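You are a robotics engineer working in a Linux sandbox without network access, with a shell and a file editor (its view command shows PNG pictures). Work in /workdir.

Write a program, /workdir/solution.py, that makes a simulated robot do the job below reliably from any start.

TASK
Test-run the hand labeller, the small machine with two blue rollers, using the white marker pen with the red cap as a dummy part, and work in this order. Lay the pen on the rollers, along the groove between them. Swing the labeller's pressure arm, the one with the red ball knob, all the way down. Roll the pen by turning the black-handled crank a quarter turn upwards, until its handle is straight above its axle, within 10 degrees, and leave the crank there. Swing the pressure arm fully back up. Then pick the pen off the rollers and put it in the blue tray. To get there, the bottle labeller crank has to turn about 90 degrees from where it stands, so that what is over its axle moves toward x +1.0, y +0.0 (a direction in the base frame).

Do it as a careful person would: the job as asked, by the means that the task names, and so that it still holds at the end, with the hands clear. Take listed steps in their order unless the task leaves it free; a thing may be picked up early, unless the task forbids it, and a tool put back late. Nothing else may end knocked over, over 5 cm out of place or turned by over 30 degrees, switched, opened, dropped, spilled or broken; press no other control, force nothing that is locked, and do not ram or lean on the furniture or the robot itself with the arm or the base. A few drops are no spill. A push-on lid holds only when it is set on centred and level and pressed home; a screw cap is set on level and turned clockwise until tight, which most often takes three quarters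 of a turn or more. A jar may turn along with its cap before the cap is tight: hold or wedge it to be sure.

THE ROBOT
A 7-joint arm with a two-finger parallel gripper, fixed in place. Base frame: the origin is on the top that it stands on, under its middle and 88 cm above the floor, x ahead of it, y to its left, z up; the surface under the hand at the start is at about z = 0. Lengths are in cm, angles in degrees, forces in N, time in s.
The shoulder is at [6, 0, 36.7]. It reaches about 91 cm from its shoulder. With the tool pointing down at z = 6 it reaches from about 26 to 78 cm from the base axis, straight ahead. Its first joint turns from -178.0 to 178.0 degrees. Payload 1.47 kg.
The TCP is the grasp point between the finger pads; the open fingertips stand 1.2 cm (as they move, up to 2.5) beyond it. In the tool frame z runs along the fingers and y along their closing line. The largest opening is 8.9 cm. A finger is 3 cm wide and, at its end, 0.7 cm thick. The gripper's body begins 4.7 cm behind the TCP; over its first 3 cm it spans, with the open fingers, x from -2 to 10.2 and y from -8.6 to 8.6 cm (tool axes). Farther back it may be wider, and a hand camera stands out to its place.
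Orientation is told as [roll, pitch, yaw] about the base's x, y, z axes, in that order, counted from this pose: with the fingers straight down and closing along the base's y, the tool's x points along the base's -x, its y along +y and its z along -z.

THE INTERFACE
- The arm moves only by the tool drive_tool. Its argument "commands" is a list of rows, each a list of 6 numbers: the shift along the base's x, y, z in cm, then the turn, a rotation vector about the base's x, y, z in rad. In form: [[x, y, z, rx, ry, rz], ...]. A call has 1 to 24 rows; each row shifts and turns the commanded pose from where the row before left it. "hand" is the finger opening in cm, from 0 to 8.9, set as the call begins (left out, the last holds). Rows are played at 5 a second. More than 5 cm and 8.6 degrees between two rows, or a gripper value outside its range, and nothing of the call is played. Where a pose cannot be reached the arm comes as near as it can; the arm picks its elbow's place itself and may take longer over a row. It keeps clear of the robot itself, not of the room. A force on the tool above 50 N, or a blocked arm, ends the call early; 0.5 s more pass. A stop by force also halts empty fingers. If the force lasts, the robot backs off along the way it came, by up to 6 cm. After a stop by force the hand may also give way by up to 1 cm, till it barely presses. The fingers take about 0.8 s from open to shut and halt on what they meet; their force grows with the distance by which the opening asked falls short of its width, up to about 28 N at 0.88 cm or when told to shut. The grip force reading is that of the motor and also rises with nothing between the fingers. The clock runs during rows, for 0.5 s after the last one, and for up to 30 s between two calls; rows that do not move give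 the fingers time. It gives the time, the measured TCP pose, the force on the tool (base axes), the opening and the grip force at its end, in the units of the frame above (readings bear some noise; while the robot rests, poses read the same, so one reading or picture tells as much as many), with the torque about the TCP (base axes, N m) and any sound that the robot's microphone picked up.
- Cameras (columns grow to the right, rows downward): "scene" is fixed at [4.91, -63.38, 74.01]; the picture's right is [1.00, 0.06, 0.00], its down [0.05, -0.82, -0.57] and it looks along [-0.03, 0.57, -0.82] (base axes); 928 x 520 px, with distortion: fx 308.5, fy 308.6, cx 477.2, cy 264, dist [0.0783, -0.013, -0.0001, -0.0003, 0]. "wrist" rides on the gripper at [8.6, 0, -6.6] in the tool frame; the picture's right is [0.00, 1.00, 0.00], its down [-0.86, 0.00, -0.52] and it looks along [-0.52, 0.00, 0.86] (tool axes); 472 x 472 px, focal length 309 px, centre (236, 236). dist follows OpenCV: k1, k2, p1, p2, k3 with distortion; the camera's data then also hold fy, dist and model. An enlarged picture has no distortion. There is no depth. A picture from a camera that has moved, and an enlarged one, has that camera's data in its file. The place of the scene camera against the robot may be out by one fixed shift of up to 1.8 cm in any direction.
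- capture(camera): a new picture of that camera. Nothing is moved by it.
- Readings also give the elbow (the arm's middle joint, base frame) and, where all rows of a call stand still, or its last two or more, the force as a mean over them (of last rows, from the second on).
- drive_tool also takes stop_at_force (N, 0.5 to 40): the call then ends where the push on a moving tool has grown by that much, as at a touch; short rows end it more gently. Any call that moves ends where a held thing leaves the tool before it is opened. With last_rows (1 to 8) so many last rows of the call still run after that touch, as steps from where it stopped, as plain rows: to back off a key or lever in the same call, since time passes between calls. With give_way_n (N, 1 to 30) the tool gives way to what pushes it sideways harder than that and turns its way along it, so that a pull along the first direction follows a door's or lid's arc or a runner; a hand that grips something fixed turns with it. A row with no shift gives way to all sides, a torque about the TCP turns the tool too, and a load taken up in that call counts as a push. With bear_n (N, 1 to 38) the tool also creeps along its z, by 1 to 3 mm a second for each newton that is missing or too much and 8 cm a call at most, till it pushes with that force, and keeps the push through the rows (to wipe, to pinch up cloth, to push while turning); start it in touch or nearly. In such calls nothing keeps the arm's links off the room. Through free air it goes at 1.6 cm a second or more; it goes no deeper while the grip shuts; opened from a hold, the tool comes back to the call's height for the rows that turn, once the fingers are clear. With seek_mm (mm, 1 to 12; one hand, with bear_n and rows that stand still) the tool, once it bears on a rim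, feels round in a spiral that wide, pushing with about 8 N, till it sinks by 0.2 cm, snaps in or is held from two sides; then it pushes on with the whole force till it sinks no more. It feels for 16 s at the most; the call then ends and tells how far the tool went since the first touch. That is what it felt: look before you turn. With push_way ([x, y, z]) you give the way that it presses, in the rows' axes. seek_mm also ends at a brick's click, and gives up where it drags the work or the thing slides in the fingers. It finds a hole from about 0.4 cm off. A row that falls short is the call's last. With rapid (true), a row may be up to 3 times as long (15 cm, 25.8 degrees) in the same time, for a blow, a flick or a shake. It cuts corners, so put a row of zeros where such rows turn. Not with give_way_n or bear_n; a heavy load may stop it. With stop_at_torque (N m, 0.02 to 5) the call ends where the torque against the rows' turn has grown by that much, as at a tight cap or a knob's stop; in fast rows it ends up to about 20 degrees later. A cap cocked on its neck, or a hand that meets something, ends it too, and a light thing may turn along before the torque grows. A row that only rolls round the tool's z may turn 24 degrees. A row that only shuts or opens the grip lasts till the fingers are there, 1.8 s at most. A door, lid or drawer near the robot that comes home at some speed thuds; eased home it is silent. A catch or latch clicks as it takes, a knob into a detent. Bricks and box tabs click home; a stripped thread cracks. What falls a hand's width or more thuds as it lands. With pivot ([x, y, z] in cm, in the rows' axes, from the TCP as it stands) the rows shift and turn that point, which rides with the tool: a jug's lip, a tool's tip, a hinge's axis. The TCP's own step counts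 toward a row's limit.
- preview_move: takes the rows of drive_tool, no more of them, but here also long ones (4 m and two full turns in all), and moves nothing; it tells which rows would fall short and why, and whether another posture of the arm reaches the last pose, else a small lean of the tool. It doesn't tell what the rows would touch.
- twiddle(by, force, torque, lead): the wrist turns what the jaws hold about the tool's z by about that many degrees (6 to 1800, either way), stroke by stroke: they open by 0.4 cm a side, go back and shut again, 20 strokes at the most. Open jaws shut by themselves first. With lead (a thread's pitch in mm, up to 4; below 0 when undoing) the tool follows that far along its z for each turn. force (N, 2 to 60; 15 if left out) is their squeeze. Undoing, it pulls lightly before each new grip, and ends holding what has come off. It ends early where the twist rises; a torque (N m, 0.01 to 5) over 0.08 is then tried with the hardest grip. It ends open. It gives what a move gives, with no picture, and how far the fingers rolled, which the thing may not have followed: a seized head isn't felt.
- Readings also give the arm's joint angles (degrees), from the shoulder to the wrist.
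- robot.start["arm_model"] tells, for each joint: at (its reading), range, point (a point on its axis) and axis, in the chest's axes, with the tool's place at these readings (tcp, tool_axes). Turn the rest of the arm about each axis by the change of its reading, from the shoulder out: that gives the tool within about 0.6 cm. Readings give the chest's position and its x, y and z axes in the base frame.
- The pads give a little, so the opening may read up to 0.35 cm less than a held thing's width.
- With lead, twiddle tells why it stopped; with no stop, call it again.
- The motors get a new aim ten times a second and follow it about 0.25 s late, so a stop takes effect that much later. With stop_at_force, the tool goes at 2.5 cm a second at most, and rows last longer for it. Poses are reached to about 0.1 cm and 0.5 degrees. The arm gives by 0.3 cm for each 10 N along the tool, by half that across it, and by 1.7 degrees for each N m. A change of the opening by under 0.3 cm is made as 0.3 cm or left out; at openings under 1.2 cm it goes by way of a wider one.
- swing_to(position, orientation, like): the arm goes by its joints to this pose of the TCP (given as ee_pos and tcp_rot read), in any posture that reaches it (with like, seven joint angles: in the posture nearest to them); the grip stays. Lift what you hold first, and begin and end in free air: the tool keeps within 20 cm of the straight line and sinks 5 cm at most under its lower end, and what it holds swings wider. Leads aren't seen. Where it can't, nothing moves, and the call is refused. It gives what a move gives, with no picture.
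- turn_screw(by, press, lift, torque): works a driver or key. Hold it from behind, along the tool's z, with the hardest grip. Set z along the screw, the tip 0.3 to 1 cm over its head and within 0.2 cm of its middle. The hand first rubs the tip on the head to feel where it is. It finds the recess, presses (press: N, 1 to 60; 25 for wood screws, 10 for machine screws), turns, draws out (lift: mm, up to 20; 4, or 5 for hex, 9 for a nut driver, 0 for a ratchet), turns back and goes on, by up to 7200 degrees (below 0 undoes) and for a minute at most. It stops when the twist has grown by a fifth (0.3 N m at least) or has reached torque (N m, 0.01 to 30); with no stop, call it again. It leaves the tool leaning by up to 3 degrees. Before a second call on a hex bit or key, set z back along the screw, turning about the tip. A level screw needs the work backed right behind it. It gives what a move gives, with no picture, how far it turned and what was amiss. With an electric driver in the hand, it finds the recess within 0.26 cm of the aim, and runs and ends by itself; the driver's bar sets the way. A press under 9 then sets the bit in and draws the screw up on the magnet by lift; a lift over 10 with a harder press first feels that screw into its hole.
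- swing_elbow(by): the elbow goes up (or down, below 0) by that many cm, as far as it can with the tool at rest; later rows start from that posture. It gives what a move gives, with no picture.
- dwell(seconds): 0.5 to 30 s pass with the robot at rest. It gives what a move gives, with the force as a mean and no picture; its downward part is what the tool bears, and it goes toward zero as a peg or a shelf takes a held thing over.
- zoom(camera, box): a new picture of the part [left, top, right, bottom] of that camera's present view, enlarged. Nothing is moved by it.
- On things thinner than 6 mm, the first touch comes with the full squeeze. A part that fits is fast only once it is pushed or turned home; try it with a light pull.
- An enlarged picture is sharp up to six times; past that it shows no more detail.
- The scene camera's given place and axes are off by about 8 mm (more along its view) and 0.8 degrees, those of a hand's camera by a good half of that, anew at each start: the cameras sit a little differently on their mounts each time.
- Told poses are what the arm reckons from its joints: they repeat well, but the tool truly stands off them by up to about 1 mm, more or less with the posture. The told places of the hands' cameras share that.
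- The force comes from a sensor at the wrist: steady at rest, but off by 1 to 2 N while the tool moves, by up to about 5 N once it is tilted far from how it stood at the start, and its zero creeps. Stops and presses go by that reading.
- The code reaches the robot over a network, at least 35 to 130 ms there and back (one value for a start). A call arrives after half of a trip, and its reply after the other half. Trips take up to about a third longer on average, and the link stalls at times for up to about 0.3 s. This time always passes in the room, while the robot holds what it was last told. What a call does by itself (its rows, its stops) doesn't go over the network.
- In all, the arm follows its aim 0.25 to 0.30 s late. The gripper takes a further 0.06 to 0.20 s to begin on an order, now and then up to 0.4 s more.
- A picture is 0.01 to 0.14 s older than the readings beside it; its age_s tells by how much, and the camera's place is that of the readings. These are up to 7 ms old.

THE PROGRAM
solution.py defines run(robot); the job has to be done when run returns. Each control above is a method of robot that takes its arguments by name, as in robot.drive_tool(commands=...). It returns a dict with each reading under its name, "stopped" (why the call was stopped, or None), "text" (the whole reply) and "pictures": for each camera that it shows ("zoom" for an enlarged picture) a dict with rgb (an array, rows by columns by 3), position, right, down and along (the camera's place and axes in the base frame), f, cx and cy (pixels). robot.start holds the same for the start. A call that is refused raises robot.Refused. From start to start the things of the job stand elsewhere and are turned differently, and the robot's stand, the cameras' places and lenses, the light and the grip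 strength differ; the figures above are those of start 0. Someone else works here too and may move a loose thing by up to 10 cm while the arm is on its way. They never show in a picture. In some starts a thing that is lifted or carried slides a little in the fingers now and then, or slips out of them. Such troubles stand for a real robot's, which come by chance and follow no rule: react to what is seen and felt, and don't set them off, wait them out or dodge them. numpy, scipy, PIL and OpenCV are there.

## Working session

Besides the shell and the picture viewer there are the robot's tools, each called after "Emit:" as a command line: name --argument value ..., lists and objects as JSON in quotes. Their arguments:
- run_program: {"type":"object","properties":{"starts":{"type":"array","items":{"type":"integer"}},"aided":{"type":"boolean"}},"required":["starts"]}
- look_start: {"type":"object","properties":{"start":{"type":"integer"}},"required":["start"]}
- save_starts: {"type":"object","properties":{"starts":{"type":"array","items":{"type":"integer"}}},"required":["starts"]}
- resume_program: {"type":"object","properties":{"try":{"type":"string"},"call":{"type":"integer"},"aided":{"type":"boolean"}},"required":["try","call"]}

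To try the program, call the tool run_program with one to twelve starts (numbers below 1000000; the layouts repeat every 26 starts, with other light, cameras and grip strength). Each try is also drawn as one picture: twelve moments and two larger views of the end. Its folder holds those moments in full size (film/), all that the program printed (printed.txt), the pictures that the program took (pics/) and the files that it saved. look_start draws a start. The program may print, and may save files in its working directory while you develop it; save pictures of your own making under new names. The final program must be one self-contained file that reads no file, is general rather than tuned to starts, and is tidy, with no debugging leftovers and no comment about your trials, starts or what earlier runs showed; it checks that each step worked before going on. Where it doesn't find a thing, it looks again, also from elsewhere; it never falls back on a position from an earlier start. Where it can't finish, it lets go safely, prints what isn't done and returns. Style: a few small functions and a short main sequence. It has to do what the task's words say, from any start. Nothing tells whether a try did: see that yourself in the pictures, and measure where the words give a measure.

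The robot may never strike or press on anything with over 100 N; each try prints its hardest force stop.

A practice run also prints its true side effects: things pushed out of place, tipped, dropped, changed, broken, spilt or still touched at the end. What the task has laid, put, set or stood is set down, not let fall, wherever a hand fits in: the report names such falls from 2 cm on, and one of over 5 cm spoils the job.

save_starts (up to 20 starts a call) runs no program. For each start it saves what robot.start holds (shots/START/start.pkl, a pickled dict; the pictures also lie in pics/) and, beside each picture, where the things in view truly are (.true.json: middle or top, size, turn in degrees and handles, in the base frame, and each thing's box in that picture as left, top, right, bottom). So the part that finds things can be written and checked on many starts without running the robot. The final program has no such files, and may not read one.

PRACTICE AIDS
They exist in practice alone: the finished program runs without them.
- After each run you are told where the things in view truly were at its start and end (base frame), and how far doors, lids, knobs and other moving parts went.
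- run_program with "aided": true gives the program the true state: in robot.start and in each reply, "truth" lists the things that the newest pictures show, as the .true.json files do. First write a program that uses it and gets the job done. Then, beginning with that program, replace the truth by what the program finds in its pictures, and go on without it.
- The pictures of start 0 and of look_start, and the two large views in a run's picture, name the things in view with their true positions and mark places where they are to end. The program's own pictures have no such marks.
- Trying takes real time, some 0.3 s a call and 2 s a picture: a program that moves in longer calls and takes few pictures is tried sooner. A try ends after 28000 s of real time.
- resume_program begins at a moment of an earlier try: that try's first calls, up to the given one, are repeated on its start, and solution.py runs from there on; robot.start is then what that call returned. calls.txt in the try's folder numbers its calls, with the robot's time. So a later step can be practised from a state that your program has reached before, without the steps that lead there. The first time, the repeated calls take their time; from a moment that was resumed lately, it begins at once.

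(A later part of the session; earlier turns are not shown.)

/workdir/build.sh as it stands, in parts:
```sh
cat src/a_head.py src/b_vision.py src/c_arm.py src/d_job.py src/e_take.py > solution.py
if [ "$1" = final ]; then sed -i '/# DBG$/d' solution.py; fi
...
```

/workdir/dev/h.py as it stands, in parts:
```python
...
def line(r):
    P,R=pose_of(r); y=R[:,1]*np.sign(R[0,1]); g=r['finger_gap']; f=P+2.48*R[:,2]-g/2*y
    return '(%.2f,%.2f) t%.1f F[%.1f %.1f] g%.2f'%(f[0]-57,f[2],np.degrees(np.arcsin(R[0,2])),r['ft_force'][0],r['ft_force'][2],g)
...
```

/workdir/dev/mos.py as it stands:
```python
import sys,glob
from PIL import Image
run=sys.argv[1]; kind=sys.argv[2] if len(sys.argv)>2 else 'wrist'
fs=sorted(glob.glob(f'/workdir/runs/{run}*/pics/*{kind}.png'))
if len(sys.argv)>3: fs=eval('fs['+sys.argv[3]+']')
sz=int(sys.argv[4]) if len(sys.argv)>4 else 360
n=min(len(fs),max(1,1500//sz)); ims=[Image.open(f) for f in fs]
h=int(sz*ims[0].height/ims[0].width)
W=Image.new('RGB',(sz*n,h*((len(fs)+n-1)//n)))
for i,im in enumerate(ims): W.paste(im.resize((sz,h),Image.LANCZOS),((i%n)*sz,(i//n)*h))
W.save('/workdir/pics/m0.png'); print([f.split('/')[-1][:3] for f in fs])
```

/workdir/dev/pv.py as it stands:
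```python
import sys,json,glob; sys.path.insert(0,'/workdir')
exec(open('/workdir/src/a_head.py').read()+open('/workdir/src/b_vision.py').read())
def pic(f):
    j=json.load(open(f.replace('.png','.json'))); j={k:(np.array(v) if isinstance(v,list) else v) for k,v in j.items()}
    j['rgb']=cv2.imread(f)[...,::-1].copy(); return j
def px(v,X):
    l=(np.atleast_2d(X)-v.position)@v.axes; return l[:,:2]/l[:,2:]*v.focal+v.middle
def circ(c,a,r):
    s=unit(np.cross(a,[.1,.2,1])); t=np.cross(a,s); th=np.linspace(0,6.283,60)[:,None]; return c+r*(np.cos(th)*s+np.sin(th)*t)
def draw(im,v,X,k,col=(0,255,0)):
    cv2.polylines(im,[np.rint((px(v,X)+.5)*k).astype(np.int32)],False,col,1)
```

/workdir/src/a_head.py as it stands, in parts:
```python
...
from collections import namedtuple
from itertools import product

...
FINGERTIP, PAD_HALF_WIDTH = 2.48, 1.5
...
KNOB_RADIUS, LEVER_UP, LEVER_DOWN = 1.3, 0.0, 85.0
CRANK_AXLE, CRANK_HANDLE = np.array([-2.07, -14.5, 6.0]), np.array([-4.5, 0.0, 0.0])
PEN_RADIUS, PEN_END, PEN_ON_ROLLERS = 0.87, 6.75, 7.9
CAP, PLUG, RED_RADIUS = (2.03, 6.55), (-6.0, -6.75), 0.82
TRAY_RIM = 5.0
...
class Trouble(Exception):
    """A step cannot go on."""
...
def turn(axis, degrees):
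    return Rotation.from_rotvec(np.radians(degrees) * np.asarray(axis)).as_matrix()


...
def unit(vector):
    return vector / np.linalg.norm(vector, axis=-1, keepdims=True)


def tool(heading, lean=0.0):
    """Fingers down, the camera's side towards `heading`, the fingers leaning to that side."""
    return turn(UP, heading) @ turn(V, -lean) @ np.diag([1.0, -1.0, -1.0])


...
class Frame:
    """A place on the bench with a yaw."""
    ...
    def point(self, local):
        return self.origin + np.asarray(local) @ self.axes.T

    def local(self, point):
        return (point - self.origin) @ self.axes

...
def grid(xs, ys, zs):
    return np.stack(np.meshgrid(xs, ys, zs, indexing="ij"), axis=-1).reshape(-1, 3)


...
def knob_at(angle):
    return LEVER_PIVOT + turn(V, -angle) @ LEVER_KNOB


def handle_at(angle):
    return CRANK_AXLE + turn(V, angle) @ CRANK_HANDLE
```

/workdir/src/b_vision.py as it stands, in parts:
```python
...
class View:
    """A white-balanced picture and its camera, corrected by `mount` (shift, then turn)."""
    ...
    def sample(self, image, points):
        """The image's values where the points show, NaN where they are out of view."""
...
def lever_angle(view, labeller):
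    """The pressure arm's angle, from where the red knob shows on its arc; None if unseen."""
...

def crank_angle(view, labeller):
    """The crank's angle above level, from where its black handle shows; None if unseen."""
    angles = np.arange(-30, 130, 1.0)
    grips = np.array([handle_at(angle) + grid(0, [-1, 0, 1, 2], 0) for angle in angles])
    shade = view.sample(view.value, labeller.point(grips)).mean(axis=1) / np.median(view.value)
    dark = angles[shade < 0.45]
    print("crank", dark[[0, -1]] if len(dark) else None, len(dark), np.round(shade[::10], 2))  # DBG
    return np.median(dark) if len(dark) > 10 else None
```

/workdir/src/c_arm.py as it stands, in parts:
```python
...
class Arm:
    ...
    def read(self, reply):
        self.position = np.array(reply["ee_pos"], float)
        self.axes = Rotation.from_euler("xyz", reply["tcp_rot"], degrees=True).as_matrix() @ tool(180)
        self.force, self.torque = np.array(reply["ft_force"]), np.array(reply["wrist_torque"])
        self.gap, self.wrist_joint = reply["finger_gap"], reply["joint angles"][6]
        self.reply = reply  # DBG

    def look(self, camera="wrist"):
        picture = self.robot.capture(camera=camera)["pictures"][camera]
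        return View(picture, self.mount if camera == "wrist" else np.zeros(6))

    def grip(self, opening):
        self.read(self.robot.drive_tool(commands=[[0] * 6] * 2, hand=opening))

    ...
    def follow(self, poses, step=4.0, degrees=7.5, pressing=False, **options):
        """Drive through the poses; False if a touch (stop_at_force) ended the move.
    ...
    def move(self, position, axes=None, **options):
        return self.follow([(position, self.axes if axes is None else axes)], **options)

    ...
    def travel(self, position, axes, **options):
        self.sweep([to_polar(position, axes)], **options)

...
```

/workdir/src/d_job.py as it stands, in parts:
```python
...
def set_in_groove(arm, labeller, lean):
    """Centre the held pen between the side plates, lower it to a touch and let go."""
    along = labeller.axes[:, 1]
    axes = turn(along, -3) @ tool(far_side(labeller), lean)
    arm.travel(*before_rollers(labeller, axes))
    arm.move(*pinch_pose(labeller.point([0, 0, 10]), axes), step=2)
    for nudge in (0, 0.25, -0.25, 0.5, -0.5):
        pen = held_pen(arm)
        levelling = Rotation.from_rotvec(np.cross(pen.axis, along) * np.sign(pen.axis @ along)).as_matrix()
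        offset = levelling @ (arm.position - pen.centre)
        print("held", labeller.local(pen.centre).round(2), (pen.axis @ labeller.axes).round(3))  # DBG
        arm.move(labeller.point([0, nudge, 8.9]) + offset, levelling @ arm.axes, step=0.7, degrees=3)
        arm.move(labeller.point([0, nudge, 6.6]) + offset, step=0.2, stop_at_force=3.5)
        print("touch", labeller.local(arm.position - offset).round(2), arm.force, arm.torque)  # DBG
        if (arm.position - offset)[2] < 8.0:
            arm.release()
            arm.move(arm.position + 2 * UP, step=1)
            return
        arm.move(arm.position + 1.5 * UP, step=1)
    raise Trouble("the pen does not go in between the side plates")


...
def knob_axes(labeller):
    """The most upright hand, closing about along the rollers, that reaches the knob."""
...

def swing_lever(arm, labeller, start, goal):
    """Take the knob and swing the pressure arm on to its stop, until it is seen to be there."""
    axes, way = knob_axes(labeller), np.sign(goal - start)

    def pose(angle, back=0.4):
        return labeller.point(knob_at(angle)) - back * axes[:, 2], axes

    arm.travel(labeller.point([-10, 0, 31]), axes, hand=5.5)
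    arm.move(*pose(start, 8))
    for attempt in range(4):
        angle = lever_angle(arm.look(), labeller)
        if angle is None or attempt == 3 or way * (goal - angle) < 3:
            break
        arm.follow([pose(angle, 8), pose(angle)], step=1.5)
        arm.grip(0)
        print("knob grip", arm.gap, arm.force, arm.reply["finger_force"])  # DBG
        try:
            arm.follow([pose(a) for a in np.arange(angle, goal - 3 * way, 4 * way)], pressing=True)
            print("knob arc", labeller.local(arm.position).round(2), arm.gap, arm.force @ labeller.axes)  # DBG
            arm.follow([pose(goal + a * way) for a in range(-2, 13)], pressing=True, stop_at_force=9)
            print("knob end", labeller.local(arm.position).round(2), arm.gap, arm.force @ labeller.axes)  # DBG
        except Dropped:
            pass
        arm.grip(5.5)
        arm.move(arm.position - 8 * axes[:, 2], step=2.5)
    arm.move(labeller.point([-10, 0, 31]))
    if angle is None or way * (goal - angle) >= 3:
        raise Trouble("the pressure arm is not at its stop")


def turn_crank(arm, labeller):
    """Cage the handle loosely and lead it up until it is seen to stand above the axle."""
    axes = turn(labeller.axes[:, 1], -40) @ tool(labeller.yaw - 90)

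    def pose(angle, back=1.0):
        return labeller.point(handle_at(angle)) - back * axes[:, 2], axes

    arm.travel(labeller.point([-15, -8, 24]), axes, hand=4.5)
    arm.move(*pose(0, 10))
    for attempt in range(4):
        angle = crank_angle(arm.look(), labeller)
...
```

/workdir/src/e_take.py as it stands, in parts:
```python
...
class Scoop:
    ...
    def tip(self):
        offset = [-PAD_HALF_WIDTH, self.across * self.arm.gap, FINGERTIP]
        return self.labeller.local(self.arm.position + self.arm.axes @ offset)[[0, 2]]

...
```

Emit:
run_program --starts '[0,1]'

```text
start 0: the program ran to its end; ended at 82 s after 55 calls; force stops 0; side effects: marker is still touched; picture: runs/039_start0/film.png
truly, at the start (base frame, cm): marker pen middle [40.2, -47.2, 0.9], turned -12.0 degrees; bottle labeller rollers top [57.0, -40.0, 6.7], turned -90.0 degrees; bottle labeller pressure arm middle [64.2, -40.0, 20.6], turned to -0.0 degrees (shut 0.0, open 85.0); bottle labeller crank middle [54.0, -43.8, 6.0], turned to 90.0 degrees (shut 0.0, open 360.0); catch tray middle [6.2, -68.1, 2.5], turned 158.0 degrees; bottle cap middle [28.0, -30.0, 9.3], turned -61.0 degrees; bottle cap middle [20.0, -21.0, 9.3], turned 155.0 degrees; pill bottle middle [20.0, -39.0, 4.9], turned -40.0 degrees; vial crimper lever middle [52.8, -17.4, 30.0], turned to -0.0 degrees (shut 0.0, open 70.0); pill bottle middle [28.0, -30.0, 4.9], turned -61.0 degrees
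truly, at the end (base frame, cm): marker pen middle [56.7, -40.6, 9.7], turned 90.0 degrees; bottle labeller rollers top [57.0, -40.0, 6.7], turned -90.0 degrees; bottle labeller pressure arm middle [64.2, -40.0, 20.6], turned to -0.0 degrees (shut 0.0, open 85.0); bottle labeller crank middle [54.0, -43.8, 6.0], turned to 90.0 degrees (shut 0.0, open 360.0); catch tray middle [6.2, -68.1, 2.5], turned 158.0 degrees; bottle labeller idle roller middle [59.1, -40.0, 6.0], turned to 1.0 degrees (shut 0.0, open 360.0); label roll middle [71.5, -40.0, 5.0], turned 144.0 degrees; desiccant canister middle [36.0, -25.4, 1.0], turned 16.0 degrees; vial crimper ram middle [54.5, -11.0, 16.6], slid to -0.0 (shut 0.0, open 4.5); syrup filler stroke dial middle [70.5, -66.9, 9.0], turned to 90.0 degrees (shut 0.0, open 180.0); desiccant canister middle [36.1, -20.9, 1.0], turned -162.0 degrees; bottle cap middle [28.0, -30.0, 9.3], turned -61.0 degrees; pill bottle middle [28.0, -30.0, 4.9], turned -61.0 degrees; desiccant canister middle [35.8, -16.5, 1.0], turned -107.0 degrees; pill bottle middle [20.0, -39.0, 4.9], turned -40.0 degrees; bottle cap middle [20.0, -21.0, 9.3], turned 155.0 degrees
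truly, parts that move: bottle labeller pressure arm turns from 0 (shut) to 85 (open) degrees: -0 at the start, -0 to -0 on the way, -0 at the end; bottle labeller crank turns from 0 (shut) to 360 (open) degrees: 90 at the start, 90 to 90 on the way, 90 at the end; vial crimper lever turns from 0 (shut) to 70 (open) degrees: -0 at the start, -0 to -0 on the way, -0 at the end; bottle labeller idle roller turns from 0 (shut) to 360 (open) degrees: 0 at the start, 0 to 1 on the way, 1 at the end; vial crimper ram slides from 0 (shut) to 45 (open) mm: -0 at the start, -0 to -0 on the way, -0 at the end; syrup filler stroke dial turns from 0 (shut) to 180 (open) degrees: 90 at the start, 90 to 90 on the way, 90 at the end
ol; the commanded pose is now the measured one [ 56.16 -39.91  12.19] [-0.2  0.   0.5]
pen scores [(1.5, 0.87)]
pen scores [(1.5, 0.87)]
fit pen [ 45.29 -39.52   0.97] [0.608 0.793 0.041] 0.88
plan False 0 0
fit pen [ 45.26 -39.61   1.1 ] [0.612 0.786 0.088] 1.0
plan False 0 0
fit pen [ 45.32 -39.61   1.16] [0.614 0.785 0.084] 1.0
plan False 0 0
grasp [0.   0.07 0.08] 1.67 [-0.6  0.1  0.9]
fit pen [ 57.13 -39.94  10.31] [0.002 0.998 0.069] 0.92
in hand [-0.36 -0.22  1.8 ] [-0.971 -0.003 -0.238]
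held [ 0.16 -0.02 10.31] [-0.003  0.998  0.069]
   stop: stopped in row 6: the force on the tool changed by as much as was asked; the commanded pose now lies on the row's line, as far along as the tool got [ 56.83 -39.79   9.98] [ 1.1 -0.9  0.9]
touch [0.17 0.04 8.16] [ 1.1 -0.9  0.9] [ 0.11  0.03 -0.01]
fit pen [ 57.01 -39.9    9.67] [0.005 1.    0.009] 0.92
in hand [-0.29 -0.21  1.76] [-0.969 -0.003 -0.246]
held [0.04 0.01 9.67] [0.    1.    0.009]
   stop: stopped in row 6: the force on the tool changed by as much as was asked; the commanded pose now lies on the row's line, as far along as the tool got [ 56.75 -39.61  10.01] [ 0.8 -0.4  0.7]
touch [0.07 0.15 8.24] [ 0.8 -0.4  0.7] [0.09 0.04 0.  ]
fit pen [ 56.98 -39.65   9.66] [0.005 1.    0.   ] 0.92
in hand [-0.34 -0.21  1.8 ] [-0.969 -0.003 -0.246]
held [0.01 0.27 9.66] [0. 1. 0.]
   stop: stopped in row 8: the force on the tool changed by as much as was asked; the commanded pose now lies on the row's line, as far along as the tool got [ 56.8  -40.11   9.96] [ 2.1 -0.7  1.4]
touch [ 0.12 -0.31  8.14] [ 2.1 -0.7  1.4] [ 0.16 -0.03 -0.01]
fit pen [ 56.9  -40.2    9.63] [ 0.005  1.    -0.001] 0.92
in hand [-0.34 -0.21  1.76] [-0.97  -0.003 -0.244]
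held [-0.06 -0.28  9.63] [ 0.001  1.    -0.001]
   stop: stopped in row 7: the force on the tool changed by as much as was asked; the commanded pose now lies on the row's line, as far along as the tool got [ 56.82 -39.34   9.97] [ 1.3 -0.3  0.6]
touch [0.14 0.47 8.2 ] [ 1.3 -0.3  0.6] [ 0.01 -0.02  0.01]
fit pen [ 57.02 -39.43   9.67] [ 0.006  1.    -0.001] 0.92
in hand [-0.31 -0.21  1.78] [-0.97  -0.004 -0.244]
held [0.05 0.49 9.67] [ 0.001  1.    -0.001]
   stop: stopped in row 7: the force on the tool changed by as much as was asked; the commanded pose now lies on the row's line, as far along as the tool got [ 56.75 -40.32   9.99] [ 1.4 -0.9  1.1]
touch [ 0.08 -0.54  8.2 ] [ 1.4 -0.9  1.1] [ 0.12  0.04 -0.01]
Not done: the pen does not go in between the side plates

start 1: the program ran to its end; ended at 104 s after 62 calls; force stops 0; side effects: none; picture: runs/039_start1/film.png
truly, at the start (base frame, cm): marker pen middle [34.3, -43.0, 0.9], turned 123.0 degrees; bottle labeller rollers top [57.0, -40.0, 6.7], turned -90.0 degrees; bottle labeller pressure arm middle [64.2, -40.0, 20.6], turned to -0.0 degrees (shut 0.0, open 85.0); bottle labeller crank middle [54.0, -43.8, 6.0], turned to 90.0 degrees (shut 0.0, open 360.0); catch tray middle [17.9, -77.8, 2.5], turned 162.0 degrees; bottle cap middle [28.0, -30.0, 9.3], turned -61.0 degrees; pill bottle middle [20.0, -39.0, 4.9], turned -40.0 degrees; vial crimper lever middle [52.8, -17.4, 30.0], turned to -0.0 degrees (shut 0.0, open 70.0); bottle cap middle [20.0, -21.0, 9.3], turned 155.0 degrees; pill bottle middle [28.0, -30.0, 4.9], turned -61.0 degrees; pill bottle middle [20.0, -21.0, 4.9], turned 155.0 degrees
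truly, at the end (base frame, cm): marker pen middle [56.9, -40.0, 6.9], turned 90.0 degrees; bottle labeller rollers top [57.0, -40.0, 6.7], turned -90.0 degrees; bottle labeller pressure arm middle [57.0, -40.0, 14.2], turned to 83.2 degrees (shut 0.0, open 85.0); bottle labeller crank middle [54.8, -43.8, 6.9], turned to 173.4 degrees (shut 0.0, open 360.0); catch tray middle [17.9, -77.8, 2.5], turned 162.0 degrees; bottle labeller idle roller middle [59.1, -40.0, 6.0], turned to -99.7 degrees (shut 0.0, open 360.0); bottle cap middle [28.0, -30.0, 9.3], turned -61.0 degrees; pill bottle middle [28.0, -30.0, 4.9], turned -61.0 degrees; pill bottle middle [20.0, -39.0, 4.9], turned -40.0 degrees; desiccant canister middle [36.0, -25.4, 1.0], turned 16.0 degrees; vial crimper lever middle [52.8, -17.4, 30.0], turned to -0.0 degrees (shut 0.0, open 70.0); label roll middle [71.5, -40.0, 5.0], turned 144.0 degrees; desiccant canister middle [36.1, -20.9, 1.0], turned -162.0 degrees; syrup filler stroke dial middle [70.5, -66.9, 9.0], turned to 90.0 degrees (shut 0.0, open 180.0); desiccant canister middle [35.8, -16.5, 1.0], turned -107.0 degrees; vial crimper ram middle [54.5, -11.0, 16.6], slid to -0.0 (shut 0.0, open 4.5)
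truly, parts that move: bottle labeller pressure arm turns from 0 (shut) to 85 (open) degrees: -0 at the start, -0 to 83.2 on the way, 83.2 at the end; bottle labeller crank turns from 0 (shut) to 360 (open) degrees: 90 at the start, 88.5 to 173.4 on the way, 173.4 at the end; vial crimper lever turns from 0 (shut) to 70 (open) degrees: -0 at the start, -0 to -0 on the way, -0 at the end; bottle labeller idle roller turns from 0 (shut) to 360 (open) degrees: 0 at the start, -99.7 to 0 on the way, -99.7 at the end; vial crimper ram slides from 0 (shut) to 45 (open) mm: -0 at the start, -0 to -0 on the way, -0 at the end; syrup filler stroke dial turns from 0 (shut) to 180 (open) degrees: 90 at the start, 90 to 90 on the way, 90 at the end
s [1.41]
view [-60.0, 20.2, 16.0, 106.3, 7.3, 44.2, 129.6] [14.69, -12.1, 62.5]
fit labeller [ 57.43 -39.73   0.  ] 0.05 [ 0.04 -0.    0.01 -0.36  0.35 -0.08  0.04  0.04] 1.0
view [-64.4, 17.8, 25.7, 112.0, -12.4, 33.4, 60.0] [13.88, -11.19, 63.19]
fit labeller [ 56.97 -40.07   0.  ] -0.16 [ 0.02  0.02 -0.28 -0.71  0.02 -0.13 -0.06  0.12] 0.93
view [-120.0, 35.7, 71.2, 127.3, 0.5, 16.9, -60.3] [1.09, -18.49, 59.5]
fit labeller [ 57.04 -40.07   0.  ] -0.25 [ 0.02  0.03 -0.26 -0.63  0.06 -0.08 -0.19  0.12] 0.89
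pen scores [(1.5, 0.87)]
pen scores [(1.5, 0.87)]
fit pen [ 34.37 -43.     0.57] [-0.558  0.83  -0.002] 0.89
plan False 0 0
fit pen [ 34.15 -43.14   0.74] [-0.543  0.839  0.04 ] 0.73
plan False 0 0
fit pen [ 34.11 -43.21   0.82] [-0.545  0.838  0.011] 0.72
plan False 0 0
grasp [0.07 0.01 0.03] 1.68 [0.2 0.1 0.2]
fit pen [ 56.9  -40.05   9.97] [ 0.019  1.    -0.004] 0.82
in hand [-0.37  0.13  2.04] [-0.985 -0.009 -0.172]
held [-0.14  0.02  9.97] [ 0.015  1.    -0.004]
   stop: stopped in row 9: the force on the tool changed by as much as was asked; the commanded pose now lies on the row's line, as far along as the tool got [ 57.07 -40.09   9.9 ] [-0.2  0.8  1.4]
touch [ 0.01 -0.01  7.82] [-0.2  0.8  1.4] [-0.06  0.06 -0.01]
fit pen [ 56.92 -40.05   6.67] [0.006 0.999 0.04 ] 0.87
lever -0.5 0.77
knob grip 2.56 [-0.9  2.2  0.8] 23.1
knob arc [-2.51  0.05 20.58] 2.56 [ 5.28579459  3.32270605 15.5       ]
   stop: stopped in row 9: the force on the tool changed by as much as was asked; the commanded pose now lies on the row's line, as far along as the tool got [ 53.36 -40.    18.57] [-0.1  2.  -2.4]
knob end [-3.68  0.05 18.57] 2.56 [-0.10857886  1.99955261 -2.4       ]
lever 83.0 0.78
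crank [-30.  -1.] 30 [0.26 0.27 0.33 0.46 0.65 0.75 0.7  0.7  0.75 0.83 0.86 0.84 0.88 0.87
 0.87 0.83]
crank grip 2.24 [ 5.2 -0.9  2.3]
crank end [ -2.5  -14.59  10.12] 2.64 [-1.79698051 -0.70771536 -2.3       ]
crank [65. 77.] 13 [1.36 1.33 1.31 1.19 1.2  0.94 1.05 1.17 0.75 0.85 0.31 0.55 0.51 0.85
 0.87 0.94]
crank grip 2.24 [ 2.1 -0.1  3. ]
crank end [ -2.26 -14.54  10.28] 2.68 [-2.70169111  0.38841362 -0.9       ]
crank [70. 83.] 14 [1.47 1.48 1.39 1.17 1.14 0.93 1.05 1.15 0.76 0.81 0.39 0.39 0.8  0.59
 0.85 0.92]
crank grip 2.24 [2.  0.1 2.9]
crank end [ -2.14 -14.52  10.25] 2.68 [-2.39783297 -0.51029113 -0.7       ]
crank [70. 82.] 13 [1.44 1.39 1.43 1.15 1.13 0.92 0.95 1.16 0.78 0.82 0.37 0.4  0.8  0.62
 0.87 0.94]
Not done: the crank's handle is not above its axle
```

```bash
cd /workdir; head -22 runs/039_start0/printed.txt; python dev/mos.py 039_start1 wrist -8: 375
```

```text
labeller scores [1.41]
view [-68.0, 18.0, 22.7, 110.3, 6.1, 43.0, 128.8] [13.0, -11.9, 63.1]
fit labeller [ 57.69 -39.86   0.  ] -0.36 [ 0.04  0.03  0.02  0.39 -0.39 -0.46  0.01  0.01] 0.99
view [-69.1, 19.3, 31.0, 111.2, -16.9, 33.7, 63.1] [13.49, -12.11, 62.93]
fit labeller [ 56.91 -39.93   0.  ] -0.36 [-0.01  0.05 -0.06 -0.14 -0.85 -0.38 -0.01  0.07] 0.95
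view [-123.4, 42.1, 73.8, 127.1, -17.3, 18.0, -47.3] [-1.2, -20.09, 57.51]
fit labeller [ 56.97 -39.91   0.  ] -0.28 [-0.02  0.06 -0.17 -0.03 -0.84 -0.26  0.12  0.04] 0.95
pen scores []
pen scores [(1.48, 0.87), (1.31, 7.9)]
pen scores [(1.5, 0.87)]
fit pen [ 40.25 -46.98   0.67] [ 0.973 -0.233  0.01 ] 0.93
plan False 0 0
fit pen [ 40.2  -47.14   0.7 ] [ 0.976 -0.22  -0.003] 0.97
plan False 0 0
fit pen [ 40.22 -47.28   0.74] [ 0.977 -0.214  0.004] 0.95
plan False 0 0
grasp [ 0.01 -0.05  0.12] 1.67 [-0.7  0.3  0.4]
   stop: stopped in row 5: the held thing left the tool; the commanded pose is now the measured one [ 56.16 -39.91  12.19] [-0.2  0.   0.5]
pen scores [(1.5, 0.87)]
pen scores [(1.5, 0.87)]
fit pen [ 45.29 -39.52   0.97] [0.608 0.793 0.041] 0.88
plan False 0 0
['025', '031', '036', '046', '051', '060', '069', '077']
```

View /workdir/pics/m0.png

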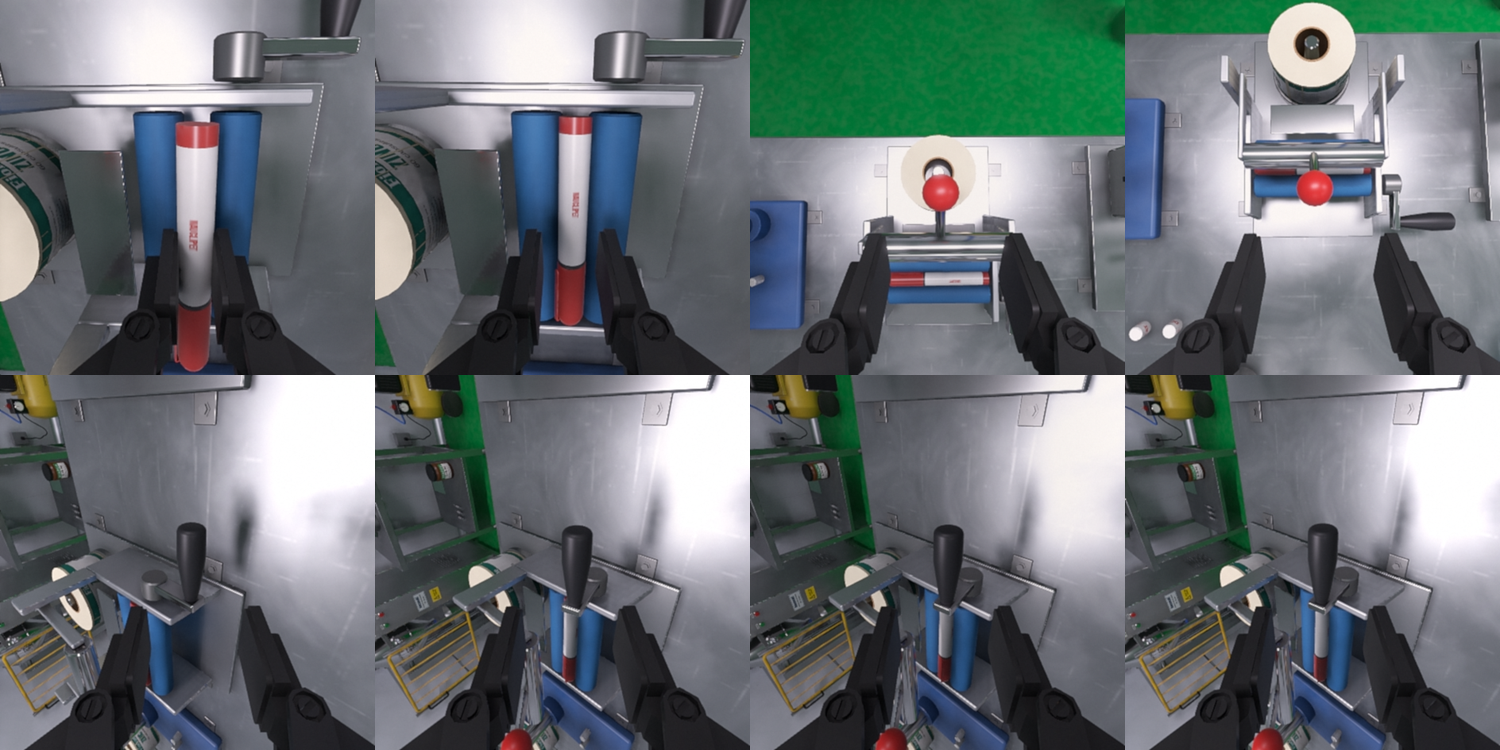

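```bash
cd /workdir; python - <<'E'
s=open('src/b_vision.py').read()
a=s.index('def crank_angle')
s=s[:a]+'''def crank_angle(view, labeller):
    """The crank's angle above level, from where its black handle stands out; None if unseen."""
    angles = np.arange(-25, 125, 1.0)
    grips = labeller.point([handle_at(angle) + grid(0, [-0.8, -0.3, 0.2], 0) for angle in angles])
    sideways = unit(np.cross(labeller.axes[:, 1], grips - view.position))

    def shade(*offsets):
        return np.mean([view.sample(view.value, grips + offset * sideways) for offset in offsets], axis=(0, 2))

    outside = np.minimum(shade(-1.2, -1.35), shade(1.2, 1.35))
    contrast = np.nan_to_num(1 - shade(-1.0, -0.85, -0.4, 0.4, 0.85, 1.0) / (outside + 0.01))
    print("crank", angles[contrast > contrast.max() - 0.08], contrast.max().round(2))  # DBG
    return np.median(angles[contrast > contrast.max() - 0.08]) if contrast.max() > 0.25 else None


'''
open('src/b_vision.py','w').write(s)
s=open('src/a_head.py').read()
s=s.replace('''CRANK_AXLE, CRANK_HANDLE = np.array([-2.07, -14.5, 6.0]), np.array([-4.5, 0.0, 0.0])
''','''CRANK_AXLE, CRANK_HANDLE = np.array([-2.07, -14.5, 6.0]), np.array([-4.5, 0.0, 0.0])
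HANDLE_WIDTH, CRANK_UP = 2.24, 90.0
''')
open('src/a_head.py','w').write(s)
s=open('src/d_job.py').read()
s=s.replace('''        if (arm.position - offset)[2] < 8.0:
''','''        if min((arm.position - offset)[2] - 0.55, arm.corner()[2]) < 7.45:
''').replace('''arm.force, arm.torque)  # DBG''','''arm.corner()[2].round(2), arm.force, arm.torque)  # DBG''')
a=s.index('def swing_lever')
s=s[:a]+'''def swing_lever(arm, labeller, start, goal):
    """Take the knob and swing the pressure arm on to its stop, until it is seen to be there."""
    axes, way = knob_axes(labeller), np.sign(goal - start)

    def pose(angle, back=0.4):
        return labeller.point(knob_at(angle)) - back * axes[:, 2], axes

    arm.travel(labeller.point([-10, 0, 31]), axes, hand=5.5)
    arm.move(*pose(start, 8))
    angle = lever_angle(arm.look(), labeller)
    for _ in range(3):
        if angle is None or way * (goal - angle) < 3:
            break
        arm.follow([pose(angle, 8), pose(angle)], step=1.5)
        arm.grip(0)
        print("knob grip", arm.gap, arm.force, arm.reply["finger_force"])  # DBG
        with suppress(Dropped):
            arm.follow([pose(a) for a in np.linspace(angle, goal, int(abs(goal - angle) / 3) + 2)], pressing=True)
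            for beyond in np.arange(2.5, 21, 2.5):
                print("knob", beyond, labeller.local(arm.position).round(2), arm.gap, (arm.force @ labeller.axes).round(1))  # DBG
                before = arm.position
                arm.move(*pose(goal + way * beyond), pressing=True, stop_at_force=20)
                if np.linalg.norm(arm.position - before) < 0.22:
                    break
            print("knob end", labeller.local(arm.position).round(2), arm.gap, (arm.force @ labeller.axes).round(1))  # DBG
            arm.move(arm.position, axes, pressing=True, step=0.5)
        arm.grip(5.5)
        arm.move(arm.position - 8 * axes[:, 2], axes, step=2.5)
        angle = lever_angle(arm.look(), labeller)
    arm.move(labeller.point([-10, 0, 31]))
    if angle is None or way * (goal - angle) >= 3:
        raise Trouble("the pressure arm is not at its stop")


def turn_crank(arm, labeller):
    """Cage the handle loosely and lead it up until it is seen to stand above the axle."""
    axes = turn(labeller.axes[:, 1], -40) @ tool(labeller.yaw - 90)

    def pose(angle, back=1.0):
        return labeller.point(handle_at(angle)) - back * axes[:, 2], axes

    def lag(way):
        """By how many degrees the pushing pad is still short of the handle's upright place."""
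        short = (labeller.point(handle_at(CRANK_UP)) - arm.position) @ -arm.axes[:, 1] * way
        return np.degrees((short + (arm.gap - HANDLE_WIDTH) / 2) / (4.5 * np.cos(np.radians(40))))

    arm.travel(labeller.point([-15, -8, 24]), axes, hand=4.5)
    arm.move(*pose(0, 10))
    angle = crank_angle(arm.look(), labeller)
    for _ in range(3):
        if angle is None or abs(angle - CRANK_UP) < 6:
            break
        way, aim = np.sign(CRANK_UP - angle), CRANK_UP
        arm.follow([pose(angle, 10), pose(angle)], step=2)
        arm.grip(HANDLE_WIDTH + 0.35)
        print("crank grip", arm.gap, arm.force)  # DBG
        arm.follow([pose(a) for a in np.linspace(angle, aim, int(abs(aim - angle) / 5) + 2)], pressing=True)
        while lag(way) > 1.5 and abs(aim - CRANK_UP) < 35:
            print("crank lag", aim, lag(way), arm.gap, (arm.force @ labeller.axes).round(1))  # DBG
            aim += way * min(lag(way), 8)
            arm.move(*pose(aim), pressing=True, step=0.3)
        print("crank lag", aim, lag(way), arm.gap, (arm.force @ labeller.axes).round(1))  # DBG
        arm.move(arm.position, axes, pressing=True, step=0.3)
        arm.grip(4.5)
        arm.move(*pose(CRANK_UP, 10), step=2.5)
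        angle = crank_angle(arm.look(), labeller)
    arm.move(labeller.point([-15, -8, 24]))
    if angle is None or abs(angle - CRANK_UP) >= 8:
        raise Trouble("the crank's handle is not above its axle")


'''
open('src/d_job.py','w').write(s)
s=open('src/c_arm.py').read()
s=s.replace('''    def grip(self''','''    def corner(self, across=0.0):
        """Where the pads' lowest corner is, `across` along the closing line."""
        return self.position + self.axes @ [-PAD_HALF_WIDTH, across, FINGERTIP]

    def grip(self''')
open('src/c_arm.py','w').write(s)
s=open('src/a_head.py').read()
s=s.replace("from itertools","from contextlib import suppress\nfrom itertools")
open('src/a_head.py','w').write(s)
s=open('src/e_take.py').read()
s=s.replace('''        offset = [-PAD_HALF_WIDTH, self.across * self.arm.gap, FINGERTIP]
        return self.labeller.local(self.arm.position + self.arm.axes @ offset)[[0, 2]]''','''        return self.labeller.local(self.arm.corner(self.across * self.arm.gap))[[0, 2]]''')
open('src/e_take.py','w').write(s)
E
sh build.sh; cat > dev/t8.py <<'E'
exec(open('dev/pv.py').read())
m=np.array([-0.26,-0.63,0.06,-0.08,-0.19,0.12]); L=Frame(57.04,-40.07,-.25)
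for n in('051','060','069','077'): print(crank_angle(View(pic(f'runs/039_start1/pics/{n}_wrist.png'),m),L))
print(turn(V,-40)@tool(-90))
E
python dev/t8.py
```

```text
crank [-2. -1.  0.  1.] 0.48
-0.5
crank [76. 77. 78. 79.] 0.42
77.5
crank [82. 83. 84.] 0.44
83.0
crank [81. 82. 83. 84.] 0.45
82.5
[[ 1.70096036e-16 -7.66044443e-01  6.42787610e-01]
 [-1.00000000e+00 -2.22044605e-16  0.00000000e+00]
 [ 1.42727521e-16 -6.42787610e-01 -7.66044443e-01]]
```

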